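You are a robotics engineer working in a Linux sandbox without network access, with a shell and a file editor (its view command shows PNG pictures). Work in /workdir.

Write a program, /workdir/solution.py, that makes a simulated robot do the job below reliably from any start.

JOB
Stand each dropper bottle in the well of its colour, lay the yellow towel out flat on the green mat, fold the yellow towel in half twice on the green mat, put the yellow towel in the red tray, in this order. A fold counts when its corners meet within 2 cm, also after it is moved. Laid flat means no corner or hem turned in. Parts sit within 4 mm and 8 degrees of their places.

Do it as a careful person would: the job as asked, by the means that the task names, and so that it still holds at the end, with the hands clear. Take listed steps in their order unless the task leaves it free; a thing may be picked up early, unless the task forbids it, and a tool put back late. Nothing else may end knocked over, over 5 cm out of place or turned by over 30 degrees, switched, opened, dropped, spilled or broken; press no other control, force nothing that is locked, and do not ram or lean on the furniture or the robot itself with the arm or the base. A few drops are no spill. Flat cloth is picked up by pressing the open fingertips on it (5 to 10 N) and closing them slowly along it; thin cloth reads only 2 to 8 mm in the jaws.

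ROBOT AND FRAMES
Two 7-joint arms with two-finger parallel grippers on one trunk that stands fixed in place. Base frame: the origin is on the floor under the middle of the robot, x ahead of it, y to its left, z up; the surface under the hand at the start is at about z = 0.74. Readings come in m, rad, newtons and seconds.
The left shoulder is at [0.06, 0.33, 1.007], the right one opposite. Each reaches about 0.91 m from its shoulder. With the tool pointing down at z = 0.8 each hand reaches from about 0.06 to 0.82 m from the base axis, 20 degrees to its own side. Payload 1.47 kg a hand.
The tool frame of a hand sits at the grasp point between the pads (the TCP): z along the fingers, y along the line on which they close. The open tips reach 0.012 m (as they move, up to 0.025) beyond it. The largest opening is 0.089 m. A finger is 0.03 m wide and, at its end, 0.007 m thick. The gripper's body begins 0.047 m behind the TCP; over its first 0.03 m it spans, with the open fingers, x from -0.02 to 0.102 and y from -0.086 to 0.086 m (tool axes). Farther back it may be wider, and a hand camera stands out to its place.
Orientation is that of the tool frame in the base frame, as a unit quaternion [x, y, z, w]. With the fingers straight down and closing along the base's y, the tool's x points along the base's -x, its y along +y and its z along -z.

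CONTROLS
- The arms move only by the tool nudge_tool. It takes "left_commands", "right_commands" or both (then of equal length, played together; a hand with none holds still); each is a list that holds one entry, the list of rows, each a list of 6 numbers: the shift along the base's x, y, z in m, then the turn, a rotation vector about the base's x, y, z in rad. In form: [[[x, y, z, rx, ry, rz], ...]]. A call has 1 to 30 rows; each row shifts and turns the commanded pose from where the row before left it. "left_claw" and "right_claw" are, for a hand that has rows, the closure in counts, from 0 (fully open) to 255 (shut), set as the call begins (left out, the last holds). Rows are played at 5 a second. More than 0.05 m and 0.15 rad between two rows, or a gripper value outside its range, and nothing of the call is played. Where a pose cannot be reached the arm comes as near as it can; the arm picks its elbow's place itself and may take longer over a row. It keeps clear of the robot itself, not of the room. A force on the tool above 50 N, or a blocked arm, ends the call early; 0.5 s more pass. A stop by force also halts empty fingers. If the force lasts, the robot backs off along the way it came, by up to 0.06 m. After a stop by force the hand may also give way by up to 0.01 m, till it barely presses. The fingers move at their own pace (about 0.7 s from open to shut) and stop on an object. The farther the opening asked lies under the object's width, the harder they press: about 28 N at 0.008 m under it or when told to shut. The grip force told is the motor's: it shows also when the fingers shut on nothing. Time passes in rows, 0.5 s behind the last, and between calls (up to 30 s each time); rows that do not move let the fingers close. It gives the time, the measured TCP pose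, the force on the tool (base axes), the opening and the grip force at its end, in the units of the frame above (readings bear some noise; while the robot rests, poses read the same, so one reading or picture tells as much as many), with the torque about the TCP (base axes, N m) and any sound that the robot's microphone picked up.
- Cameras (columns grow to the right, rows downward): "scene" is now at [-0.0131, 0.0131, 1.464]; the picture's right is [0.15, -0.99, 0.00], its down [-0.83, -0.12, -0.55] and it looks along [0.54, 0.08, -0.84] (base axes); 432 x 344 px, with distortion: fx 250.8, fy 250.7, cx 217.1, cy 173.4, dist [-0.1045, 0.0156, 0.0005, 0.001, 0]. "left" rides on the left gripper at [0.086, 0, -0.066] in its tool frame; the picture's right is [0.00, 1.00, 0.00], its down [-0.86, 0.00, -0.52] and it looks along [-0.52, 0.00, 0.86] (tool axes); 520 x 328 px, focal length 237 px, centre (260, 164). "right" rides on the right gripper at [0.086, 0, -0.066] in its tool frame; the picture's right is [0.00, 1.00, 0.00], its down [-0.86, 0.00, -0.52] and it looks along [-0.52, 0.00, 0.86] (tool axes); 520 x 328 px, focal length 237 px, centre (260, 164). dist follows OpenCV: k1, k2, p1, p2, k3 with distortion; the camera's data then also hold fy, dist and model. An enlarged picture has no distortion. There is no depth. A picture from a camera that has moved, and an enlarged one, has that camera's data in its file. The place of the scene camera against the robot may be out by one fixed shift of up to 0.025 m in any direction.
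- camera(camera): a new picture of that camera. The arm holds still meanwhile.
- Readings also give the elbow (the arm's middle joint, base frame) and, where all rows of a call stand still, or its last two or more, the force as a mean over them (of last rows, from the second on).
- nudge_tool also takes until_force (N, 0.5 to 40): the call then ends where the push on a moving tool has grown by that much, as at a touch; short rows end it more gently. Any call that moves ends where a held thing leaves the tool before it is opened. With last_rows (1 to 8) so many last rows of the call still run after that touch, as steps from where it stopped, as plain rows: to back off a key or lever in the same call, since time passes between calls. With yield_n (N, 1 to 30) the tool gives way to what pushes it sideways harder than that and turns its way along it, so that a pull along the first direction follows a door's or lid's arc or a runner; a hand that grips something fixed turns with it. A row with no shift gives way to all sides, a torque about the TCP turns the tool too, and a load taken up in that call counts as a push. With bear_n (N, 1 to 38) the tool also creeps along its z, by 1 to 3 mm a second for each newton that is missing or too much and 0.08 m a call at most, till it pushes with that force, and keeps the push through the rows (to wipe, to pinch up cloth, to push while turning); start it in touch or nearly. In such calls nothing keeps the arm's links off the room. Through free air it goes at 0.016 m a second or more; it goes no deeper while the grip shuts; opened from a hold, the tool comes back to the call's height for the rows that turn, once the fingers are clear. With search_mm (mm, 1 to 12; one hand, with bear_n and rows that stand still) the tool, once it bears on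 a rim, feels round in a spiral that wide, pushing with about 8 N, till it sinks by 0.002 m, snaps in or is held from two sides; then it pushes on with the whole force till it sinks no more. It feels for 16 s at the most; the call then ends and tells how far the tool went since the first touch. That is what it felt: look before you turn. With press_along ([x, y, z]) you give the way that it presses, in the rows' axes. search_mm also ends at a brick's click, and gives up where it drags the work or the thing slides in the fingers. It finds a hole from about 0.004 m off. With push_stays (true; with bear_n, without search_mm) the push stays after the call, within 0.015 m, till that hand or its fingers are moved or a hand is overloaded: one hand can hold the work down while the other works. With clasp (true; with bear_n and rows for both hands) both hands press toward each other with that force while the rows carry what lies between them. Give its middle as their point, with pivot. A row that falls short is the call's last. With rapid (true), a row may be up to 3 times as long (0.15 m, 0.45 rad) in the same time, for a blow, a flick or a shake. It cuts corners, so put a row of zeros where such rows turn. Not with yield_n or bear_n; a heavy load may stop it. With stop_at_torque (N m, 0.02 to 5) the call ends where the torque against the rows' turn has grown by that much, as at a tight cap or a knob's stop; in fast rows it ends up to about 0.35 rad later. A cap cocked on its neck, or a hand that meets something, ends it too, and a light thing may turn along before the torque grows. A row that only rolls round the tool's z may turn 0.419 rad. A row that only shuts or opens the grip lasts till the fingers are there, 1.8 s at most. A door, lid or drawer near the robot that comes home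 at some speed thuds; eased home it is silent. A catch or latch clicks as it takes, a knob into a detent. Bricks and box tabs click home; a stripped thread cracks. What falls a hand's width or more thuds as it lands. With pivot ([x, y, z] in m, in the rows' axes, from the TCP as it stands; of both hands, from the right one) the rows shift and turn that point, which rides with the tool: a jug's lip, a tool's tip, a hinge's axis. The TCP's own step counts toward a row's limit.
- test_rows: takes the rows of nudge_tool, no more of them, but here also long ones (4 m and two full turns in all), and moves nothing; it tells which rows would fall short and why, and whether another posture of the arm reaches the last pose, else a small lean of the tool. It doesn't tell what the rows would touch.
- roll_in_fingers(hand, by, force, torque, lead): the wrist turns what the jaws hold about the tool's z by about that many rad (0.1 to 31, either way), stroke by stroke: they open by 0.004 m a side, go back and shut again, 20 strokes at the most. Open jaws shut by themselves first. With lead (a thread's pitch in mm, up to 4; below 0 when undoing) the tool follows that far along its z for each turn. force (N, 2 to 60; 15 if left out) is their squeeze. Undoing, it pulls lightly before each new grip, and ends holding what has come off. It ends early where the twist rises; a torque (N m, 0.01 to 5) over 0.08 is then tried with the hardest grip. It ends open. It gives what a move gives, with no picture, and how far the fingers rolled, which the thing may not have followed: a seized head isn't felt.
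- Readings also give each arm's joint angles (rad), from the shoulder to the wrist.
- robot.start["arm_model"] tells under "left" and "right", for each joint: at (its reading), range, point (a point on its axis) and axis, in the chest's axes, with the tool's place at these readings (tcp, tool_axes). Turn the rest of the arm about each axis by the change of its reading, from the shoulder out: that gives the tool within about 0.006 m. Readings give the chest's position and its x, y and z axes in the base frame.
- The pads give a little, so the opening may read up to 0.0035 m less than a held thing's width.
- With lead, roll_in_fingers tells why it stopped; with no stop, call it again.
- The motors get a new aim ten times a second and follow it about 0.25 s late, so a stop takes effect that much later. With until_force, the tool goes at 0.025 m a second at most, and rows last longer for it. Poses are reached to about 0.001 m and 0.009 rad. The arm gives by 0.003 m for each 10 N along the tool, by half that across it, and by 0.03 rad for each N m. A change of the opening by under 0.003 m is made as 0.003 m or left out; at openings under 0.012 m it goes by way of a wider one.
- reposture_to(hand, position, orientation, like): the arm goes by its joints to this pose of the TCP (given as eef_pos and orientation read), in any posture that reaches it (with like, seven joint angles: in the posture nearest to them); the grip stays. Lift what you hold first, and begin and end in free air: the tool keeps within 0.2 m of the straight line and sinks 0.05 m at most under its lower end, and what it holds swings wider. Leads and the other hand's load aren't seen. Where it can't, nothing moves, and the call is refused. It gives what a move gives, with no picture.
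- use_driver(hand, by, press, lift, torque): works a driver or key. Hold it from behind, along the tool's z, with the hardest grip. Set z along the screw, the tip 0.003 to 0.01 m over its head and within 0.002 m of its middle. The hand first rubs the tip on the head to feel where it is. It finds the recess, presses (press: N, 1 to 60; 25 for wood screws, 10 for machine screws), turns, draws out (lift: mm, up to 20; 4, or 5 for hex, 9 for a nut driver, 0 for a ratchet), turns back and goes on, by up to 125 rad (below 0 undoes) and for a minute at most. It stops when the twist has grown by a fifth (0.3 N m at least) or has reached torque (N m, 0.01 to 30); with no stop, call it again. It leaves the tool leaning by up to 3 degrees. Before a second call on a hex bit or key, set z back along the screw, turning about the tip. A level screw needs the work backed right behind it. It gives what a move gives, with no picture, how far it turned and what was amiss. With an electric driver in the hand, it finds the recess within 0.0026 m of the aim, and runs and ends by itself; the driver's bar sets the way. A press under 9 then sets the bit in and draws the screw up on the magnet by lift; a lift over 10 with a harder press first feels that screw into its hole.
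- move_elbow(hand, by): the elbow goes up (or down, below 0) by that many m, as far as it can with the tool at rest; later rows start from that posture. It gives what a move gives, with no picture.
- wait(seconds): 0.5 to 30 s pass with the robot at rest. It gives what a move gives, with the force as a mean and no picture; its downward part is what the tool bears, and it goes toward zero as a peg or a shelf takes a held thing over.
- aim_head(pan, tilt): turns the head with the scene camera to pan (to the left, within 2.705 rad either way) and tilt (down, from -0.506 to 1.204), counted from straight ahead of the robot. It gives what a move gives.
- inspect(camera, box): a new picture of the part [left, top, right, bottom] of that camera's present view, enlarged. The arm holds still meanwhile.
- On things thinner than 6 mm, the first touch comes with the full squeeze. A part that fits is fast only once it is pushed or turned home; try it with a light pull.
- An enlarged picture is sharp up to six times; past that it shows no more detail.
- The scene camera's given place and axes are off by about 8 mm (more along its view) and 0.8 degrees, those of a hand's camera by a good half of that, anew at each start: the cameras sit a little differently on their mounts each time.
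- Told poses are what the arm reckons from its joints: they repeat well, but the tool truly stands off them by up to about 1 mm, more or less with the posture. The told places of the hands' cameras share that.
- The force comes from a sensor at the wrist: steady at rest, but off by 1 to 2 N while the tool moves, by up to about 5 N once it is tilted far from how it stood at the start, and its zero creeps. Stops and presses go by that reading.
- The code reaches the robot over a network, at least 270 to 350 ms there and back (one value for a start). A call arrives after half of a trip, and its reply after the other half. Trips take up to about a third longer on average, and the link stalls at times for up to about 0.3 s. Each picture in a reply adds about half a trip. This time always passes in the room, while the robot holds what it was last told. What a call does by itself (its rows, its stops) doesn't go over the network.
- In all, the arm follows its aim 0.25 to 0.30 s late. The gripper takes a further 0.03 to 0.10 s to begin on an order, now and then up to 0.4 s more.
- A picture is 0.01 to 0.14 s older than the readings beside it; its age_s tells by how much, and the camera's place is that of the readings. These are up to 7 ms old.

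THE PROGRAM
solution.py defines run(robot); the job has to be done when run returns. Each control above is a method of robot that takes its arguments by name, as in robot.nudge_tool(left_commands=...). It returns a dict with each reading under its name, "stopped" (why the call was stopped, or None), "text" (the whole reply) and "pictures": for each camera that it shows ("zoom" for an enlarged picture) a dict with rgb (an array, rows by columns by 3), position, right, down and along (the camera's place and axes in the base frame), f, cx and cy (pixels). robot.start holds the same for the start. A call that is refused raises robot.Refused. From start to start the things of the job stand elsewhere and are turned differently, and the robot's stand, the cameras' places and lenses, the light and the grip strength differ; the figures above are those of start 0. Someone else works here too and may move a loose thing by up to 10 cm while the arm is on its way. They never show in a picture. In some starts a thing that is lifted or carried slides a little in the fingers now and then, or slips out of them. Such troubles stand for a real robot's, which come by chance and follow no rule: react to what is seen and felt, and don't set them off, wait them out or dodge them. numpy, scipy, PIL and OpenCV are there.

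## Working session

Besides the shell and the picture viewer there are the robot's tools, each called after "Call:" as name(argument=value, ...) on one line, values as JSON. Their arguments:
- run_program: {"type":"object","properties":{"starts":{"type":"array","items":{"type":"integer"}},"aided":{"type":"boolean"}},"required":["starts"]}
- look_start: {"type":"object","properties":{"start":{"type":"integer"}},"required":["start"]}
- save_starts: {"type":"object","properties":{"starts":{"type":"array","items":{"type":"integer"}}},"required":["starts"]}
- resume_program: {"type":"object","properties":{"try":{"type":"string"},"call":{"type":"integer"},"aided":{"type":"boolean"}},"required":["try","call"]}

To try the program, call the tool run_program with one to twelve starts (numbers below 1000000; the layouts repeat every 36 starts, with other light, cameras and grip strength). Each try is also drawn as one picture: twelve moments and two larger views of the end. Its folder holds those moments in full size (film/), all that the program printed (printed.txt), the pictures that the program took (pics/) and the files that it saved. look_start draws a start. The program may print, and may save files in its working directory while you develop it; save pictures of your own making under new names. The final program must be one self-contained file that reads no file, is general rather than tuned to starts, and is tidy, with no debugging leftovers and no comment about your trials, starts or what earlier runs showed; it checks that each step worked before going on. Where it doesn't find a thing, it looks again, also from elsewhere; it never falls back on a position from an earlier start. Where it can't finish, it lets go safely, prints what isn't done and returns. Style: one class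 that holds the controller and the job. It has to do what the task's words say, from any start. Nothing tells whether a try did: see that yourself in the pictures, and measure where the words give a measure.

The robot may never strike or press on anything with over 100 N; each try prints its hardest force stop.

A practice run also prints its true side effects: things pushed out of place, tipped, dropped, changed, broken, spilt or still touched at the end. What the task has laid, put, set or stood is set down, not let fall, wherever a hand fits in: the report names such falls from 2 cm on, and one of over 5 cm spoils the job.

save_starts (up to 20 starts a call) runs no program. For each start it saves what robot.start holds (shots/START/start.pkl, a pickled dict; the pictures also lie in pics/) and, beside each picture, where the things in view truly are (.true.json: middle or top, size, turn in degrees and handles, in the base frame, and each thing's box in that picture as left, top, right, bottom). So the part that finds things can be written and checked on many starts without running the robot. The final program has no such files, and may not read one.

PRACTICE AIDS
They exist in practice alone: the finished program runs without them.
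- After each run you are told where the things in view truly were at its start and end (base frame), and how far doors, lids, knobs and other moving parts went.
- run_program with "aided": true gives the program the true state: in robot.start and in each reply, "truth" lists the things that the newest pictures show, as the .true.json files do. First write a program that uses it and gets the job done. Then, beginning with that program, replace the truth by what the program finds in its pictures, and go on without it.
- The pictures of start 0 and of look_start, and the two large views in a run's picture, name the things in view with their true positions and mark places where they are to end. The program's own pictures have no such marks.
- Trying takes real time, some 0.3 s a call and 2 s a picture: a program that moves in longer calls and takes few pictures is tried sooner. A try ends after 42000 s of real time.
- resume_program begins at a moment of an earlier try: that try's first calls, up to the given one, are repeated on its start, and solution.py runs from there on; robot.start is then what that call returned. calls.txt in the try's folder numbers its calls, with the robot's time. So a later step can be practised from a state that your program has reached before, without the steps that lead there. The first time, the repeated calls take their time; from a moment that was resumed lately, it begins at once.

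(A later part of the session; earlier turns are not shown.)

```bash
cd /workdir && cat src/bottles.py
```

```text
    # ------------------------------------------- seeing the stand and bottles

    def wells(self, stand=None, yaw=None):
        """The middles of the rings round the wells."""
        stand, yaw = (self.stand, self.stand_yaw) if stand is None else (stand, yaw)
        return Rotation.from_rotvec(yaw * UP).apply(WELLS) + stand

    def ring_map(self, picture, points):
        """How well a plain ring is centred on each point of a level raster of 1 mm, and its colour."""
        tones = self.sample(picture, points, 'tones')
        radii = np.hypot(*np.mgrid[-22:23, -22:23])

        def mean(image, inner, outer):
            band = np.float32((radii >= inner) & (radii <= outer))
            return cv2.filter2D(np.nan_to_num(image), -1, band / band.sum())

        ring = mean(tones, 14.5, 18)
        blotchy = np.sqrt(np.maximum((mean(tones ** 2, 14.5, 18) - ring ** 2).sum(-1), 0))
        contrast = np.minimum(*(np.linalg.norm(ring - mean(tones, *band), axis=-1) for band in ((9, 12), (20, 22))))
        return np.maximum(contrast - blotchy, 0) / (contrast + 0.05), ring

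    def spot_stand(self, pictures, least):
        """Finds the stand roughly by its pattern of rings, of which so many must show at least."""
        centre, maps = self.mat + [0.1, 0.25], np.zeros((len(WELLS), 300, 300), np.float32)
        for picture, height in product(pictures, set(WELLS[:, 2])):
            rings, tones = self.ring_map(picture, self.grid(centre, 0.2995, 0.001, self.table_z + height))
            for well in np.flatnonzero(WELLS[:, 2] == height):
                unlike = 0 if self.well_colours is None else np.linalg.norm(tones - self.tones(self.well_colours[well]), axis=-1)
                maps[well] += cv2.dilate(rings / (1 + (unlike / 0.3) ** 4), np.ones((3, 3)))[::2, ::2]
        best, found = least * len(pictures), None
        for yaw in np.radians(np.arange(-180, 180, 2)):
            shifts = np.round(self.wells(np.zeros(3), yaw)[:, :2] / 0.002).astype(int)
            total = sum(np.roll(rings, -shift, (0, 1)) for rings, shift in zip(maps, shifts))
            if total.max() > best:
                best, cell = total.max(), np.array(np.unravel_index(total.argmax(), total.shape))
                found = np.array([*(centre - 0.2995 + 0.002 * cell), self.table_z]), yaw
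        if found:
            self.stand, self.stand_yaw = found
        return bool(found)

    def ring_fit(self, picture, centres, gap):
        """For sets of ring middles, the contrast across the rings' outer edges."""
        radial = np.c_[self.towards(np.arange(32) * np.pi / 16).T, np.zeros(32)]
        inner, outer = (self.sample(picture, centres[..., None, :] + (RING_RADIUS + by) * radial, 'tones')
                        for by in (-gap, gap))
        return np.nan_to_num(np.sqrt(np.linalg.norm(inner - outer, axis=-1))).mean((-1, -2))

    def fit_stand(self, pictures):
        """Makes the stand's rough place exact."""
        def misfit(values, gap):
            centres = self.wells([*values[:2], self.table_z], 10 * values[2])
            return -sum(self.ring_fit(picture, centres, gap) for picture in pictures)

        values = np.r_[self.stand[:2], self.stand_yaw / 10]
        for gap in (0.003, 0.0015, 0.0007):
            simplex = values + np.r_[np.zeros((1, 3)), gap * np.eye(3)]
            values = minimize(misfit, values, (gap,), 'Nelder-Mead', options=dict(initial_simplex=simplex, xatol=2e-5)).x
        self.stand, self.stand_yaw = np.array([*values[:2], self.table_z]), 10 * values[2]

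    def ring_colours(self, pictures):
        """The colours that the pictures show on the rings; NaN where they show none."""
        bands = self.wells()[:, None] + 0.0163 * np.c_[self.towards(np.arange(32) * np.pi / 16).T, np.zeros(32)]
        colours = np.hstack([self.sample(picture, bands) for picture in pictures])
        return np.ma.median(np.ma.masked_invalid(colours), 1).filled(np.nan)

    def at_stand(self, points, margin):
        return (self.beyond(points, self.stand, self.stand_yaw, STAND_HALF) < margin).all(-1)

    def on_bottles(self, picture, feet, axes, spots, out=0.0):
        """Spots (height, radius, angle) on bottles with these feet and axes, moved outwards by out."""
        axes = np.broadcast_to(axes, feet.shape)[:, None]
        sight = self.eye(picture)[:3, 3] - feet[:, None]
        front = self.unit(sight - (sight * axes).sum(-1, keepdims=True) * axes)
        heights, radii, angles = np.reshape(spots, (-1, 3)).T[..., None]
        radial = np.cos(angles) * front + np.sin(angles) * np.cross(axes, front)
        return feet[:, None] + (heights - 0.7 * out * (heights == 0)) * axes + (radii + out) * radial

    def bottle_fit(self, picture, feet, axes=UP):
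        """How well a shape of one colour stands out at each of the feet, and its colour."""
        core = [(0.04, 0.0125, 0), (0.047, 0.012, 0), (0.057, 0.0086, 0)]
        colours = np.median(self.sample(picture, self.on_bottles(picture, feet, axes, core), 'tones'), 1)
        within, without = (
            np.linalg.norm(self.sample(picture, self.on_bottles(picture, feet, axes, BOTTLE_OUTLINE, out), 'tones')
                           - colours[:, None], axis=-1) for out in (-0.0045, 0.003))
        parts = np.nan_to_num((without - within) / (without + within + 0.15)).reshape(len(feet), 4, -1).mean(2)
        return (parts.mean(1) + parts.min(1)) / 2, colours

    def edge_fit(self, picture, feet, axes, spots, gap=0.0005):
        """The contrast across the outline of a bottle at each of the feet."""
        inner, outer = (self.sample(picture, self.on_bottles(picture, feet, axes, spots, out), 'tones')
                        for out in (-gap, gap))
        return np.nan_to_num(np.sqrt(np.linalg.norm(inner - outer, axis=-1))).mean(1)

    def mismatch(self, colour):
        """How unlike a bottle's colour is to that of each well; its flanks get less light."""
        return np.linalg.norm(self.tones(0.8 * self.well_colours - 13) - colour, axis=-1)

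    def spot_bottles(self, pictures, points):
        """Feet, fits and colours of whatever looks like a standing bottle on a raster, in the two clearest views."""
        for picture in pictures:
            if 'fits' not in picture:
                picture['fits'] = np.concatenate([self.bottle_fit(picture, rows.reshape(-1, 3))[0]
                                                  for rows in np.array_split(points, 12)]).reshape(points.shape[:2])
        fits = np.sort([ndimage.maximum_filter(picture['fits'], 2) for picture in pictures], 0)[-2:].sum(0)
        fits[self.at_stand(points, 0.008) | (points[..., 1] > self.wall_y - 0.015) | (points[..., 0] < self.front_x + 0.008)] = 0
        for foot in self.refuted:
            fits[np.linalg.norm(points - foot, axis=-1) < 0.012] = 0
        found = []
        while len(found) < 22 and fits.max() > 0.3:
            foot = points[np.unravel_index(fits.argmax(), fits.shape)]
            fits[np.linalg.norm(points - foot, axis=-1) < 0.023] = 0
            feet = self.grid(foot, 0.004, 0.001, self.table_z).reshape(-1, 3)
            fit, colours = map(np.array, zip(*(self.bottle_fit(picture, feet) for picture in pictures)))
            best = np.sort(fit, 0)[-2:].sum(0).argmax()
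            clearest = np.argsort(-fit[:, best])[:2]
            found.append((feet[best], fit[clearest, best].mean(), np.nan_to_num(colours[clearest, best]).mean(0)))
        return found

    def match_bottles(self, found, wells):
        """The foot of the bottle for each of the wells that one is found for."""
        if not found:
            return {}
        costs = np.array([self.mismatch(colour)[wells] - fit for _, fit, colour in found])
        return {wells[k]: found[i][0] for i, k in zip(*linear_sum_assignment(np.minimum(costs, 0.0))) if costs[i, k] < 0.0}

    def unlike_rings(self, pictures):
        """For each ring, how far its colour in the pictures is from that of its well."""
        return np.linalg.norm(self.tones(self.ring_colours(pictures)) - self.tones(self.well_colours), axis=1)

    def check_stand(self):
        """Looks closely at the stand, and reads its wells' colours the first time; False if it is not there."""
        pictures = []
        for yaws, tilts in (((0, 0.4), (SIGHT, 0.55, 0.8)), ((1.0, 0.6, 1.4), (0.7, 0.9, 0.5))):
            if self.look_at('left', self.stand + 0.04 * UP, 0.25, yaws, tilts):
                pictures.append(self.enlarge('left', self.stand + 1.6 * (self.wells() - self.stand)))
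        if not pictures or (self.well_colours is None and not self.spot_stand(pictures, 4.5)):
            return False
        self.fit_stand(pictures)
        if self.well_colours is None:
            self.well_colours = self.ring_colours(pictures)
        return np.median(self.unlike_rings(pictures)) < 0.25

    def survey_stand(self):
        """Finds the stand, also where it has been moved."""
        if self.stand is not None and self.check_stand():
            return True
        return any(self.look_at('left', [*(self.mat + offset), self.table_z], 0.34, (0, 0.4), (SIGHT, 0.55, 0.8))
                   and self.spot_stand([self.shoot('left')], 1.5) and self.check_stand()
                   for offset in ((0.1, 0.25), (-0.1, 0.25), (0.25, 0.15), (0.0, 0.0)))

    def survey_bottles(self, wells):
        """Looks for the bottles of these wells, from more and more places while some are missing."""
        side, near, over = ((1.4, 1.1, 0.8), (0.8, 0.6, 1.0)), ((0.3, 0.0, 0.7), (0.8, 0.6, 1.0)), ((0, 0.4), (-0.1, 0.1, SIGHT))
        views = [((-0.06, 0.3), 0.36, side), ((-0.08, 0.28), 0.33, near), ((0.08, 0.37), 0.3, near),
                 ((-0.14, 0.3), 0.3, over), ((0.06, 0.38), 0.32, side), ((-0.18, 0.3), 0.3, side),
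                 ((0.0, 0.05), 0.36, near), ((0.0, 0.05), 0.36, side), ((0.25, 0.25), 0.34, near), ((0.22, 0.3), 0.34, side)]
        points, pictures = self.grid(self.mat + [0.05, 0.17], [0.33, 0.3], 0.003, self.table_z), []
        self.feet = {}
        for offset, distance, aims in views:
            if self.look_at('left', [*(self.mat + offset), self.table_z + 0.03], distance, *aims):
                pictures.append(self.shoot('left'))
                if len(pictures) > 2:
                    self.feet = self.match_bottles(self.spot_bottles(pictures, points), wells)
                    if len(self.feet) == len(wells):
                        return

    # ---------------------------------------------------- handling the bottles

    def seats(self):
        return self.wells() - WELL_DEPTH * UP

    def cap_pose(self, foot, yaw, tilt, above=0.0):
        """The tool pose that holds the cap of a bottle standing at foot, or so far above it."""
        pose = self.frame(foot + (CAP_FOOT + above) * UP, yaw, tilt)
        return self.moved(pose, -self.tip_reach(0.017) * pose[:3, 2])

    def finger_room(self, pose, well):
        """How far the open fingers stay from the stand and from all bottles but that of a well."""
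        spots = [(x, side * (CAP_OPENING / 2 + thick), z) for side in (-1, 1) for x in (-0.015, 0, 0.015)
                 for thick, z in ((0, 0.025), (0.007, 0.025), (0.014, 0.013), (0.014, 0.0), (0.018, -0.02))]
        points = np.array(spots) @ pose[:3, :3].T + pose[:3, 3]
        others = [foot for k, foot in self.feet.items() if k != well] + [self.seats()[k] for k in self.racked]
        room = 0.05
        for offsets in (points - foot for foot in others):
            radii = np.interp(offsets[:, 2], [0.046, 0.052, 0.064, 0.067, 0.079, 0.09], [0.0125, 0.009, 0.009, 0.004, 0.003, -0.05])
            room = min(room, (np.linalg.norm(offsets[:, :2], axis=1) - radii).min())
        over = points[self.at_stand(points, 0.003)]
        for point in over:
            nearest = self.wells()[np.linalg.norm(self.wells()[:, :2] - point[:2], axis=1).argmin()]
            room = min(room, point[2] - nearest[2])
        return room

    def headroom(self):
        """The height over the table that clears all bottles."""
        return max([0.0] + [self.seats()[k][2] - self.table_z for k in self.racked]) + BOTTLE_HEIGHT + 0.015

    def bottle_plan(self, well):
        """Plans to lift a bottle by its cap and to lower it into its well."""
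        foot, seat, height = self.feet[well], self.seats()[well], self.headroom()

        def easiest(place, tilt, yaws, count):
            costs = [self.squeeze(self.finger_room(self.cap_pose(place, yaw, tilt), well), 0.0015, 0.005)
                     + 0.15 * abs(yaw) for yaw in yaws]
            return sorted(zip(costs, yaws))[:count]

        for tilts, spacing, count in (((0.0, 0.25, 0.5), 30, 7), ((-0.45, -0.2, 0.12, 0.38, 0.6), 20, 18)):
            paths, costs = [], []
            for tilt in tilts:
                for (pick_cost, pick), (drop_cost, drop) in product(
                        easiest(foot, tilt, np.radians(np.arange(-180, 180, spacing)), count),
                        easiest(seat, tilt, np.radians([0, 40, -40, 80, -80]), count // 3)):
                    paths.append([self.cap_pose(foot, pick, tilt, height - 0.04), self.cap_pose(foot, pick, tilt),
                                  self.cap_pose(foot, pick, tilt, height),
                                  self.cap_pose(seat, drop, tilt, height - seat[2] + self.table_z),
                                  self.cap_pose(seat, drop, tilt)])
                    costs.append(pick_cost + drop_cost + 1.5 * abs(tilt))
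            plan = self.plan({'left': (paths, costs)})
            if plan:
                return plan
        return None

    def aim_at_bottle(self, well):
        """The exact foot of a bottle below the hand; None if it is no longer there."""
        foot = self.feet[well]
        picture = self.enlarge('left', foot + np.array(list(product((-0.03, 0.03), (-0.03, 0.03), (0, 0.08)))))
        feet = self.grid(foot, 0.012, 0.001, self.table_z).reshape(-1, 3)
        fit, colours = self.bottle_fit(picture, feet)
        if fit.max() < 0.15 or self.mismatch(colours[fit.argmax()])[well] > 0.4:
            return None
        spots = np.r_[BOTTLE_TOP, BOTTLE_FLANKS]
        foot = feet[np.argmax(fit + 2 * self.edge_fit(picture, feet, UP, spots, 0.001))]
        feet = self.grid(foot, 0.002, 0.0001, self.table_z).reshape(-1, 3)
        return feet[self.edge_fit(picture, feet, UP, spots, 0.0004).argmax()]

    def holds_bottle(self):
        return 0.012 < self.width('left') < 0.027 and self.state['left_grip_force'] > 5

    def held_foot(self):
        return self.pose('left')[:3, :3] @ self.held + self.pose('left')[:3, 3]

    def aim_at_well(self, well, reach):
        """Corrects the stand's place from a picture of a well, and gives the picture; None if the stand has moved."""
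        ring = self.wells()[well]
        picture = self.enlarge('left', np.array(list(product((-0.05, 0.05), (-0.05, 0.05), (0,)))) + [[ring], [self.held_foot()]])
        shifts = self.grid([0, 0], reach, reach / 20, 0).reshape(-1, 1, 3)
        near = np.linalg.norm(self.wells() - ring, axis=1) < 0.06
        fit = self.ring_fit(picture, self.wells()[near] + shifts, reach / 8) + self.ring_fit(picture, ring + shifts, reach / 8)
        self.stand = self.stand + shifts[fit.argmax(), 0]
        unlike = self.unlike_rings([picture])
        self.watch_well(fit.max() / np.median(fit), unlike[near])
        return picture if fit.max() > 1.1 * np.median(fit) and np.sort(unlike[near])[:2].mean() < 0.35 else None

    def sink(self, depth, speed):
        """Lowers the left hand gently; True if what it holds touches on the way."""
        self.shift(['left'], -depth * UP, speed=speed, until_force=3)
        return bool(self.state['stopped'])

    def insert(self, well):
        """Lowers the held bottle to the floor of its well, feeling round for it if it meets the rim."""
        self.shift(['left'], self.wells()[well] + 0.008 * UP - self.held_foot(), speed=0.15, settle=1)
        picture = self.aim_at_well(well, 0.004)
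        if picture is None:
            return False
        across = self.pose('left')[:3, 1]
        ahead, offsets = np.cross(across, UP), np.linspace(-0.0025, 0.0025, 26)
        self.held[1] += offsets[self.edge_fit(picture, self.held_foot() + offsets[:, None] * across, UP, BOTTLE_FLANKS).argmax()]
        ring = self.wells()[well]
        for x, y in ((0, 0), (1, 0), (-1, 0), (0, 1), (0, -1), (2, 0), (-2, 0)):
            over = self.moved(self.pose('left'), ring + 0.0025 * (x * ahead + y * across) - self.held_foot())
            self.move({'left': [self.moved(over, 0.008 * UP)]}, speed=0.05)
            if not self.sink(0.014, 0.012) and not self.sink(WELL_DEPTH - 0.009, 0.025):
                self.sink(0.012, 0.008)
            if not self.holds_bottle():
                return False
            if self.held_foot()[2] < ring[2] - 0.5 * WELL_DEPTH:
                return True
            self.shift(['left'], (ring[2] + 0.008 - self.held_foot()[2]) * UP, speed=0.05)
        return False

    def release_bottle(self):
        self.stay(['left'], opening=CAP_OPENING)
        rise = max(self.table_z + self.headroom() - self.held_foot()[2] - 0.04, 0.03)
        self.leave({'left': [self.moved(self.pose('left'), rise * UP)]})

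    def set_bottle_down(self):
        """Stands the held bottle on a free spot of the mat, to take it anew."""
        self.shift(['left'], (self.table_z + self.headroom() - self.held_foot()[2]) * UP, speed=0.1)
        pose, foot = self.pose('left'), self.held_foot()
        for offset in ((-0.08, 0.08), (0.0, 0.08), (-0.08, 0.0), (0.0, 0.0), (0.08, 0.08), (0.08, 0.0)):
            spot = np.array([*(self.mat + offset), foot[2]])
            path = [self.moved(pose, spot - foot + height * UP) for height in (0, self.mat_z + 0.012 - foot[2])]
            if (all(np.linalg.norm((other - spot)[:2]) > 0.06 for other in self.feet.values())
                    and self.follow('left', self.joints('left')[None], np.array([[pose, *path]]))[1][0] < 0.002):
                self.move({'left': path}, speed=0.15)
                break
        self.sink(self.held_foot()[2] - self.table_z + 0.01, 0.012)
        self.release_bottle()

    def rack_bottle(self, well, plan):
        """Takes a bottle to its well; False if that fails on the way."""
        if not self.enter(plan, CAP_OPENING):
            return False
        path, foot = plan['left']['path'], self.aim_at_bottle(well)
        if foot is None:
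            self.refuted.append(self.feet[well])
            return False
        grip, lifted = (self.moved(pose, foot - self.feet[well]) for pose in path[1:3])
        if not self.move({'left': [self.moved(grip, 0.03 * UP), grip]}, speed=0.1, settle=1):
            return False
        self.stay(['left'], opening=0.01)
        self.held = (foot - self.pose('left')[:3, 3]) @ self.pose('left')[:3, :3] * [1, 0, 1]
        if not (self.holds_bottle() and self.move({'left': [lifted, path[3]]}, speed=0.2, settle=1)
                and self.holds_bottle() and self.aim_at_well(well, 0.006) and self.insert(well)):
            return False
        self.racked.append(well)
        del self.feet[well]
        self.release_bottle()
        return True

    def filled_wells(self):
        """The wells in which a bottle of their colour is seen to stand."""
        pictures = []
        for yaws in ((0.0, 0.3), (1.0, 0.7, 1.3)):
            if self.look_at('left', self.stand + 0.08 * UP, 0.26, yaws, (0.45, SIGHT, 0.6, 0.8)):
                pictures.append(self.enlarge('left', self.stand + 1.7 * (self.wells() - self.stand) + [[0 * UP], [0.06 * UP]]))
        filled = []
        for well, seat in enumerate(self.seats()):
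            feet = self.grid(seat, 0.004, 0.0005, seat[2]).reshape(-1, 3)
            for picture in pictures:
                fit = self.edge_fit(picture, feet, UP, BOTTLE_TOP)
                colour = self.bottle_fit(picture, feet[[fit.argmax()]])[1][0]
                self.watch_filled(well, fit.max() / np.median(fit), self.mismatch(colour))
                if fit.max() > 1.2 * np.median(fit) and self.mismatch(colour)[well] < 0.4:
                    filled.append(well)
                    break
        return filled

    def rack_bottles(self):
        """Stands all bottles in their wells, looking anew whenever something fails."""
        for _ in range(10):
            if not self.survey_stand():
                return False
            self.survey_bottles([well for well in range(len(WELLS)) if well not in self.racked])
            while self.feet:
                well, plan = next(((well, plan) for well in sorted(self.feet) if (plan := self.bottle_plan(well))), (0, None))
                if plan is None or not self.rack_bottle(well, plan):
                    break
            if self.holds_bottle():
                self.set_bottle_down()
            self.rise(['left'])
            if len(self.racked) == len(WELLS):
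                self.racked = self.filled_wells()
                if len(self.racked) == len(WELLS):
                    return True
        return False
```

```bash
cd /workdir && for k in 18 5; do echo == $k; grep -v "well contrast\|well shift\|touch after" runs/027_start$k/log.txt | cut -c1-200; done
```

```text
== 18
[30 t=59 r=160] survey True [0.71056952 0.0244516 ] 0.473 -0.226
[44 t=83 r=236] found 11/11 {'blue': 1, 'red': 2, 'purple': 3, 'yellow': 5, 'teal': 7, 'pink': 5, 'green': 4, 'white': 7, 'orange': 1, 'black': 3, 'brown': 4}
[47 t=88 r=254] aim white err [ 0.4 -0.5] coarse [5.6 3.5] tilt 0.50
[70 t=124 r=410] aim black err [-0.  -0.1] coarse [ 2.6 -1.5] tilt 0.26
[84 t=146 r=487] aim brown err [ 1.4 -1. ] coarse [ 3.6 -2.5] tilt 0.50
[107 t=180 r=621] aim pink err [ 0.5 -0.3] coarse [4.6 2.5] tilt 0.50
[130 t=215 r=768] aim purple err [ 1.2 -0.8] coarse [2.6 1.5] tilt 0.50
[144 t=238 r=863] aim blue err [ 0.8 -0.4] coarse [-0.4 -0.5] tilt 0.50
[158 t=261 r=947] aim teal err [ 1.1 -0.6] coarse [6.6 1.5] tilt 0.51
[181 t=298 r=1082] aim green err [ 0.5 -0.4] coarse [1.6 3.5] tilt 0.50
[207 t=341 r=1260] aim yellow err [ 0.4 -0.3] coarse [ 4.6 -0.5] tilt 0.50
[233 t=383 r=1421] aim orange err [ 1.4 -0.6] coarse [0.6 0.5] tilt 0.50
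[248 t=410 r=1529] aim red err [ 1.4 -0.5] coarse [ 0.6 -1.5] tilt 0.50
     filled 0 2.03 own 0.40 best 0
     filled 0 1.88 own 0.35 best 0
     filled 1 1.70 own 0.29 best 1
     filled 2 1.76 own 0.16 best 2
     filled 3 1.99 own 0.24 best 3
     filled 4 1.81 own 0.20 best 4
     filled 5 1.71 own 0.23 best 5
     filled 6 1.74 own 0.19 best 6
     filled 7 2.61 own 0.26 best 7
     filled 8 1.86 own 0.19 best 8
     filled 9 2.00 own 0.07 best 9
     filled 10 2.15 own 0.06 best 10
[277 t=456 r=1723] bottles True [0, 1, 2, 3, 4, 5, 6, 7, 8, 9, 10]
[281 t=465 r=1746] tray True [ 0.89633588 -0.29637424] [0.896, -0.296, 0.744]
[284 t=468 r=1759] seen area 0.0177
    towel [[0.53, -0.353, 0.741], [0.611, -0.285, 0.741], [0.617, -0.291, 0.797], [0.512, -0.256, 0.741]] open 0.21 top 0.797 
   plan FAILED [('left', 30), ('right', 30)] best {'left': [3.4, 3.7], 'right': [0.1, 0.3]}
[285 t=472 r=1769] pair ('a', 2) ('d', 2) apart 0.096 way 1.0
[292 t=497 r=2008] pinch l8/17 r11/14 => {'l': 0.0076, 'r': 0.0061}
[295 t=505 r=2147] taut | l [0.738, 0.114, 1.059] F[-0.2, -1.7, -0.6] w0.0023 | r [0.736, -0.067, 1.06] F[0.3, 1.2, -0.4] w0.0027
[297 t=510 r=2225] dragged | l [0.593, 0.114, 0.797] F[-0.2, -2.7, 0.3] w0.0023 | r [0.594, -0.064, 0.797] F[0.1, 2.3, -0.3] w0.0027
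[298 t=512 r=2254] landed | l [0.619, 0.113, 0.776] F[-1.7, -2.1, 5.2] w0.0023 | r [0.621, -0.064, 0.776] F[-0.9, 2.2, 2.5] w0.0027
[306 t=525 r=2405] pinch l2/-8 r3/19 l4/8 r4/5 l4/1 r5/4 l6/9 r6/-1 => {'l': 0.0867, 'r': 0.0863}
   (307 nudge_tool) stopped in row 3 (right hand): the held thing left the tool; the commanded pose is now the measured one
[314 t=538 r=2446] seen area 0.0279
    towel [[0.531, -0.1, 0.743], [0.628, -0.066, 0.743], [0.791, 0.08, 0.766], [0.552, 0.1, 0.743]] open 0.33 top 0.792 
   plan {'left': (22, 3.07, True), 'right': (4, 0.9, False)} cpu 0.5
   plan FAILED [('left', 30), ('right', 30)] best {'left': [0.3, 0.6], 'right': []}
[315 t=542 r=2456] pair ('c', 6) ('d', 1) apart 0.244 way 1.0
[324 t=569 r=2652] pinch l10/29 r10/27 l9/23 r9/-18 l9/-14 r10/-4 => {'l': 0.0, 'r': 0.0067}
   (325 nudge_tool) stopped in row 1 (left hand): the held thing left the tool; the commanded pose is now the measured one
[330 t=580 r=2829] pinch l10/34 l10/20 => {'l': 0.0023}
[333 t=588 r=2953] taut | l [0.73, 0.113, 1.064] F[-0.4, -3.9, 0.0] w0.0021 | r [0.724, -0.08, 1.06] F[0.3, 3.8, -0.6] w0.0032
[335 t=593 r=3034] dragged | l [0.592, 0.11, 0.794] F[0.2, -3.6, 0.0] w0.0021 | r [0.594, -0.078, 0.798] F[0.1, 3.4, -0.5] w0.0032
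[336 t=595 r=3062] landed | l [0.617, 0.109, 0.774] F[-1.0, -2.2, 2.2] w0.0021 | r [0.62, -0.078, 0.776] F[-0.2, 2.1, 3.0] w0.0032
[344 t=608 r=3202] pinch l5/-10 r4/16 l5/-13 r4/3 l4/-27 r6/-4 l4/14 r6/-5 => {'l': 0.0863, 'r': 0.0867}
[352 t=622 r=3247] seen area 0.0455
    towel [[0.763, -0.088, 0.743], [0.751, 0.133, 0.749], [0.568, 0.126, 0.754], [0.501, -0.062, 0.752]] open 0.52 top 0.783 
   plan FAILED [('left', 30), ('right', 30)] best {'left': [104.0, 204.0], 'right': [2.6, 32.8]}
[353 t=627 r=3258] pair ('a', 1) ('b', 1) apart 0.221 way -1.0
[360 t=649 r=3430] pinch l10/-23 r9/4 l10/0 r9/3 => {'l': 0.0076, 'r': 0.0067}
[363 t=656 r=3525] taut | l [0.58, 0.144, 1.055] F[-0.1, -1.7, -0.8] w0.0032 | r [0.581, -0.099, 1.058] F[0.0, 1.4, 0.0] w0.0032
[365 t=662 r=3589] dragged | l [0.726, 0.141, 0.794] F[-0.1, -0.7, -1.0] w0.0032 | r [0.726, -0.098, 0.795] F[-0.1, 0.3, -0.1] w0.0032
[366 t=663 r=3614] landed | l [0.702, 0.14, 0.773] F[0.2, -0.4, 4.5] w0.0032 | r [0.703, -0.097, 0.779] F[1.7, 1.7, 4.9] w0.0032
   (374 nudge_tool) left hand out of reach, approached as far as the arm can: row 2 (row 2: the arm is stretched; short by 0.004 m and 0.0 rad) / right hand out of reach, approached as far as the arm 
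[374 t=675 r=3736] pinch l5/-23 r4/-29 l6/-26 r4/-36 l4/-34 r4/-41 l5/-4 r4/-15 => {'l': 0.0867, 'r': 0.0867}
[384 t=695 r=3803] seen area 0.0700
    towel [[0.745, -0.121, 0.749], [0.75, 0.154, 0.743], [0.497, 0.162, 0.741], [0.507, -0.125, 0.741]] open 0.79 top 0.772 
   plan FAILED [('left', 30), ('right', 30)] best {'left': [0.3, 0.6], 'right': [0.3, 0.3]}
[385 t=699 r=3815] pair ('d', 2) ('c', 3) apart 0.284 way 1.0
[392 t=724 r=3938] pinch l12/-9 r10/12 => {'l': 0.0027, 'r': 0.0057}
   (393 nudge_tool) stopped in row 4 (right hand): the held thing left the tool; the commanded pose is now the measured one
[405 t=751 r=4091] seen area 0.0422
    towel [[0.742, -0.113, 0.749], [0.729, 0.179, 0.746], [0.687, 0.132, 0.75], [0.514, -0.023, 0.741]] open 0.48 top 0.784 
== 5
[33 t=58 r=174] survey True [0.40982664 0.02486306] 0.475 -0.230
   plan FAILED [('left', 9)] best {'left': [138.1, 138.3]}
[48 t=82 r=252] found 11/11 {'yellow': 2, 'blue': 4, 'white': 4, 'purple': 5, 'green': 2, 'orange': 1, 'red': 2, 'black': 2, 'pink': 3, 'brown': 3, 'teal': 9}
[50 t=85 r=265] aim white err [-2.1  1. ] coarse [-3.2  1.9] tilt 0.00
[71 t=119 r=409] aim black err [-1.8  0.1] coarse [-0.2 -2.1] tilt 0.01
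[98 t=160 r=564] FAILED black {'name': 'black dropper bottle', 'centre': [0.483, 0.302, 0.811], 'size': [0.025, 0.025, 0.077], 'yaw': -161.0, 'tilt': 0, 'foot_top_z': [0.772, 0.849]} | l [0.482, 0.302
   plan FAILED [('left', 9)] best {'left': [168.1, 168.4]}
[119 t=191 r=664] found 10/10 {'yellow': 1, 'blue': 5, 'pink': 1, 'purple': 4, 'green': 5, 'orange': 1, 'red': 2, 'teal': 8, 'black': 7, 'brown': 3}
[121 t=194 r=677] aim black err [-2.7  1.7] coarse [-3.2 -6.1] tilt 0.00
[138 t=220 r=793] aim brown err [-2.3 -0.1] coarse [ 0.8 -3.1] tilt 0.01
[152 t=240 r=867] aim pink err [-1.5 -0. ] coarse [-0.2  0.9] tilt 0.00
[169 t=266 r=954] aim purple err [-1.7  0.8] coarse [-3.2 -3.1] tilt 0.01
   plan FAILED [('left', 42)] best {'left': [165.2, 207.6]}
[184 t=292 r=1041] aim blue err [-1.   0.7] coarse [-5.2 -0.1] tilt 0.60
[208 t=330 r=1185] aim teal err [-2.1  1.6] coarse [5.8 5.9] tilt 0.01
[222 t=352 r=1261] aim green err [-1.8  1.6] coarse [-5.2  0.9] tilt 0.01
[236 t=373 r=1341] aim yellow err [-2.   1.4] coarse [0.8 0.9] tilt 0.01
   plan FAILED [('left', 42)] best {'left': [102.9, 103.0]}
[253 t=402 r=1448] aim orange err [-2.8 -0. ] coarse [-0.2 -1.1] tilt 0.45
   plan FAILED [('left', 42)] best {'left': [32.7, 103.4]}
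[270 t=432 r=1564] aim red err [-2.3  1. ] coarse [-2.2 -0.1] tilt 0.45
[276 t=442 r=1608] FAILED red {'name': 'red dropper bottle', 'centre': [0.564, 0.362, 0.843], 'size': [0.025, 0.025, 0.077], 'yaw': 14.0, 'tilt': 1, 'foot_top_z': [0.804, 0.881]} | l [0.5712, 0.3632, 
   plan FAILED [('left', 9)] best {'left': [138.1, 138.3]}
[296 t=475 r=1712] found 1/1 {'red': 1}
[298 t=479 r=1723] aim red err [-1.9  2.1] coarse [-0.2  0.9] tilt 0.00
     filled 0 1.90 own 0.43 best 3
     filled 0 1.56 own 0.44 best 3
     filled 1 1.49 own 0.11 best 1
     filled 2 1.49 own 0.14 best 2
     filled 3 1.88 own 0.25 best 3
     filled 4 1.69 own 0.20 best 4
     filled 5 1.51 own 0.20 best 5
     filled 6 1.67 own 0.10 best 6
     filled 7 1.91 own 0.36 best 7
     filled 8 1.71 own 0.19 best 8
     filled 9 1.74 own 0.08 best 9
     filled 10 2.02 own 0.07 best 10
   plan FAILED [('left', 9)] best {'left': [138.1, 138.3]}
[346 t=556 r=2006] found 0/1 {}
[363 t=585 r=2104] bottles False [1, 2, 3, 4, 5, 6, 7, 8, 9, 10]
```

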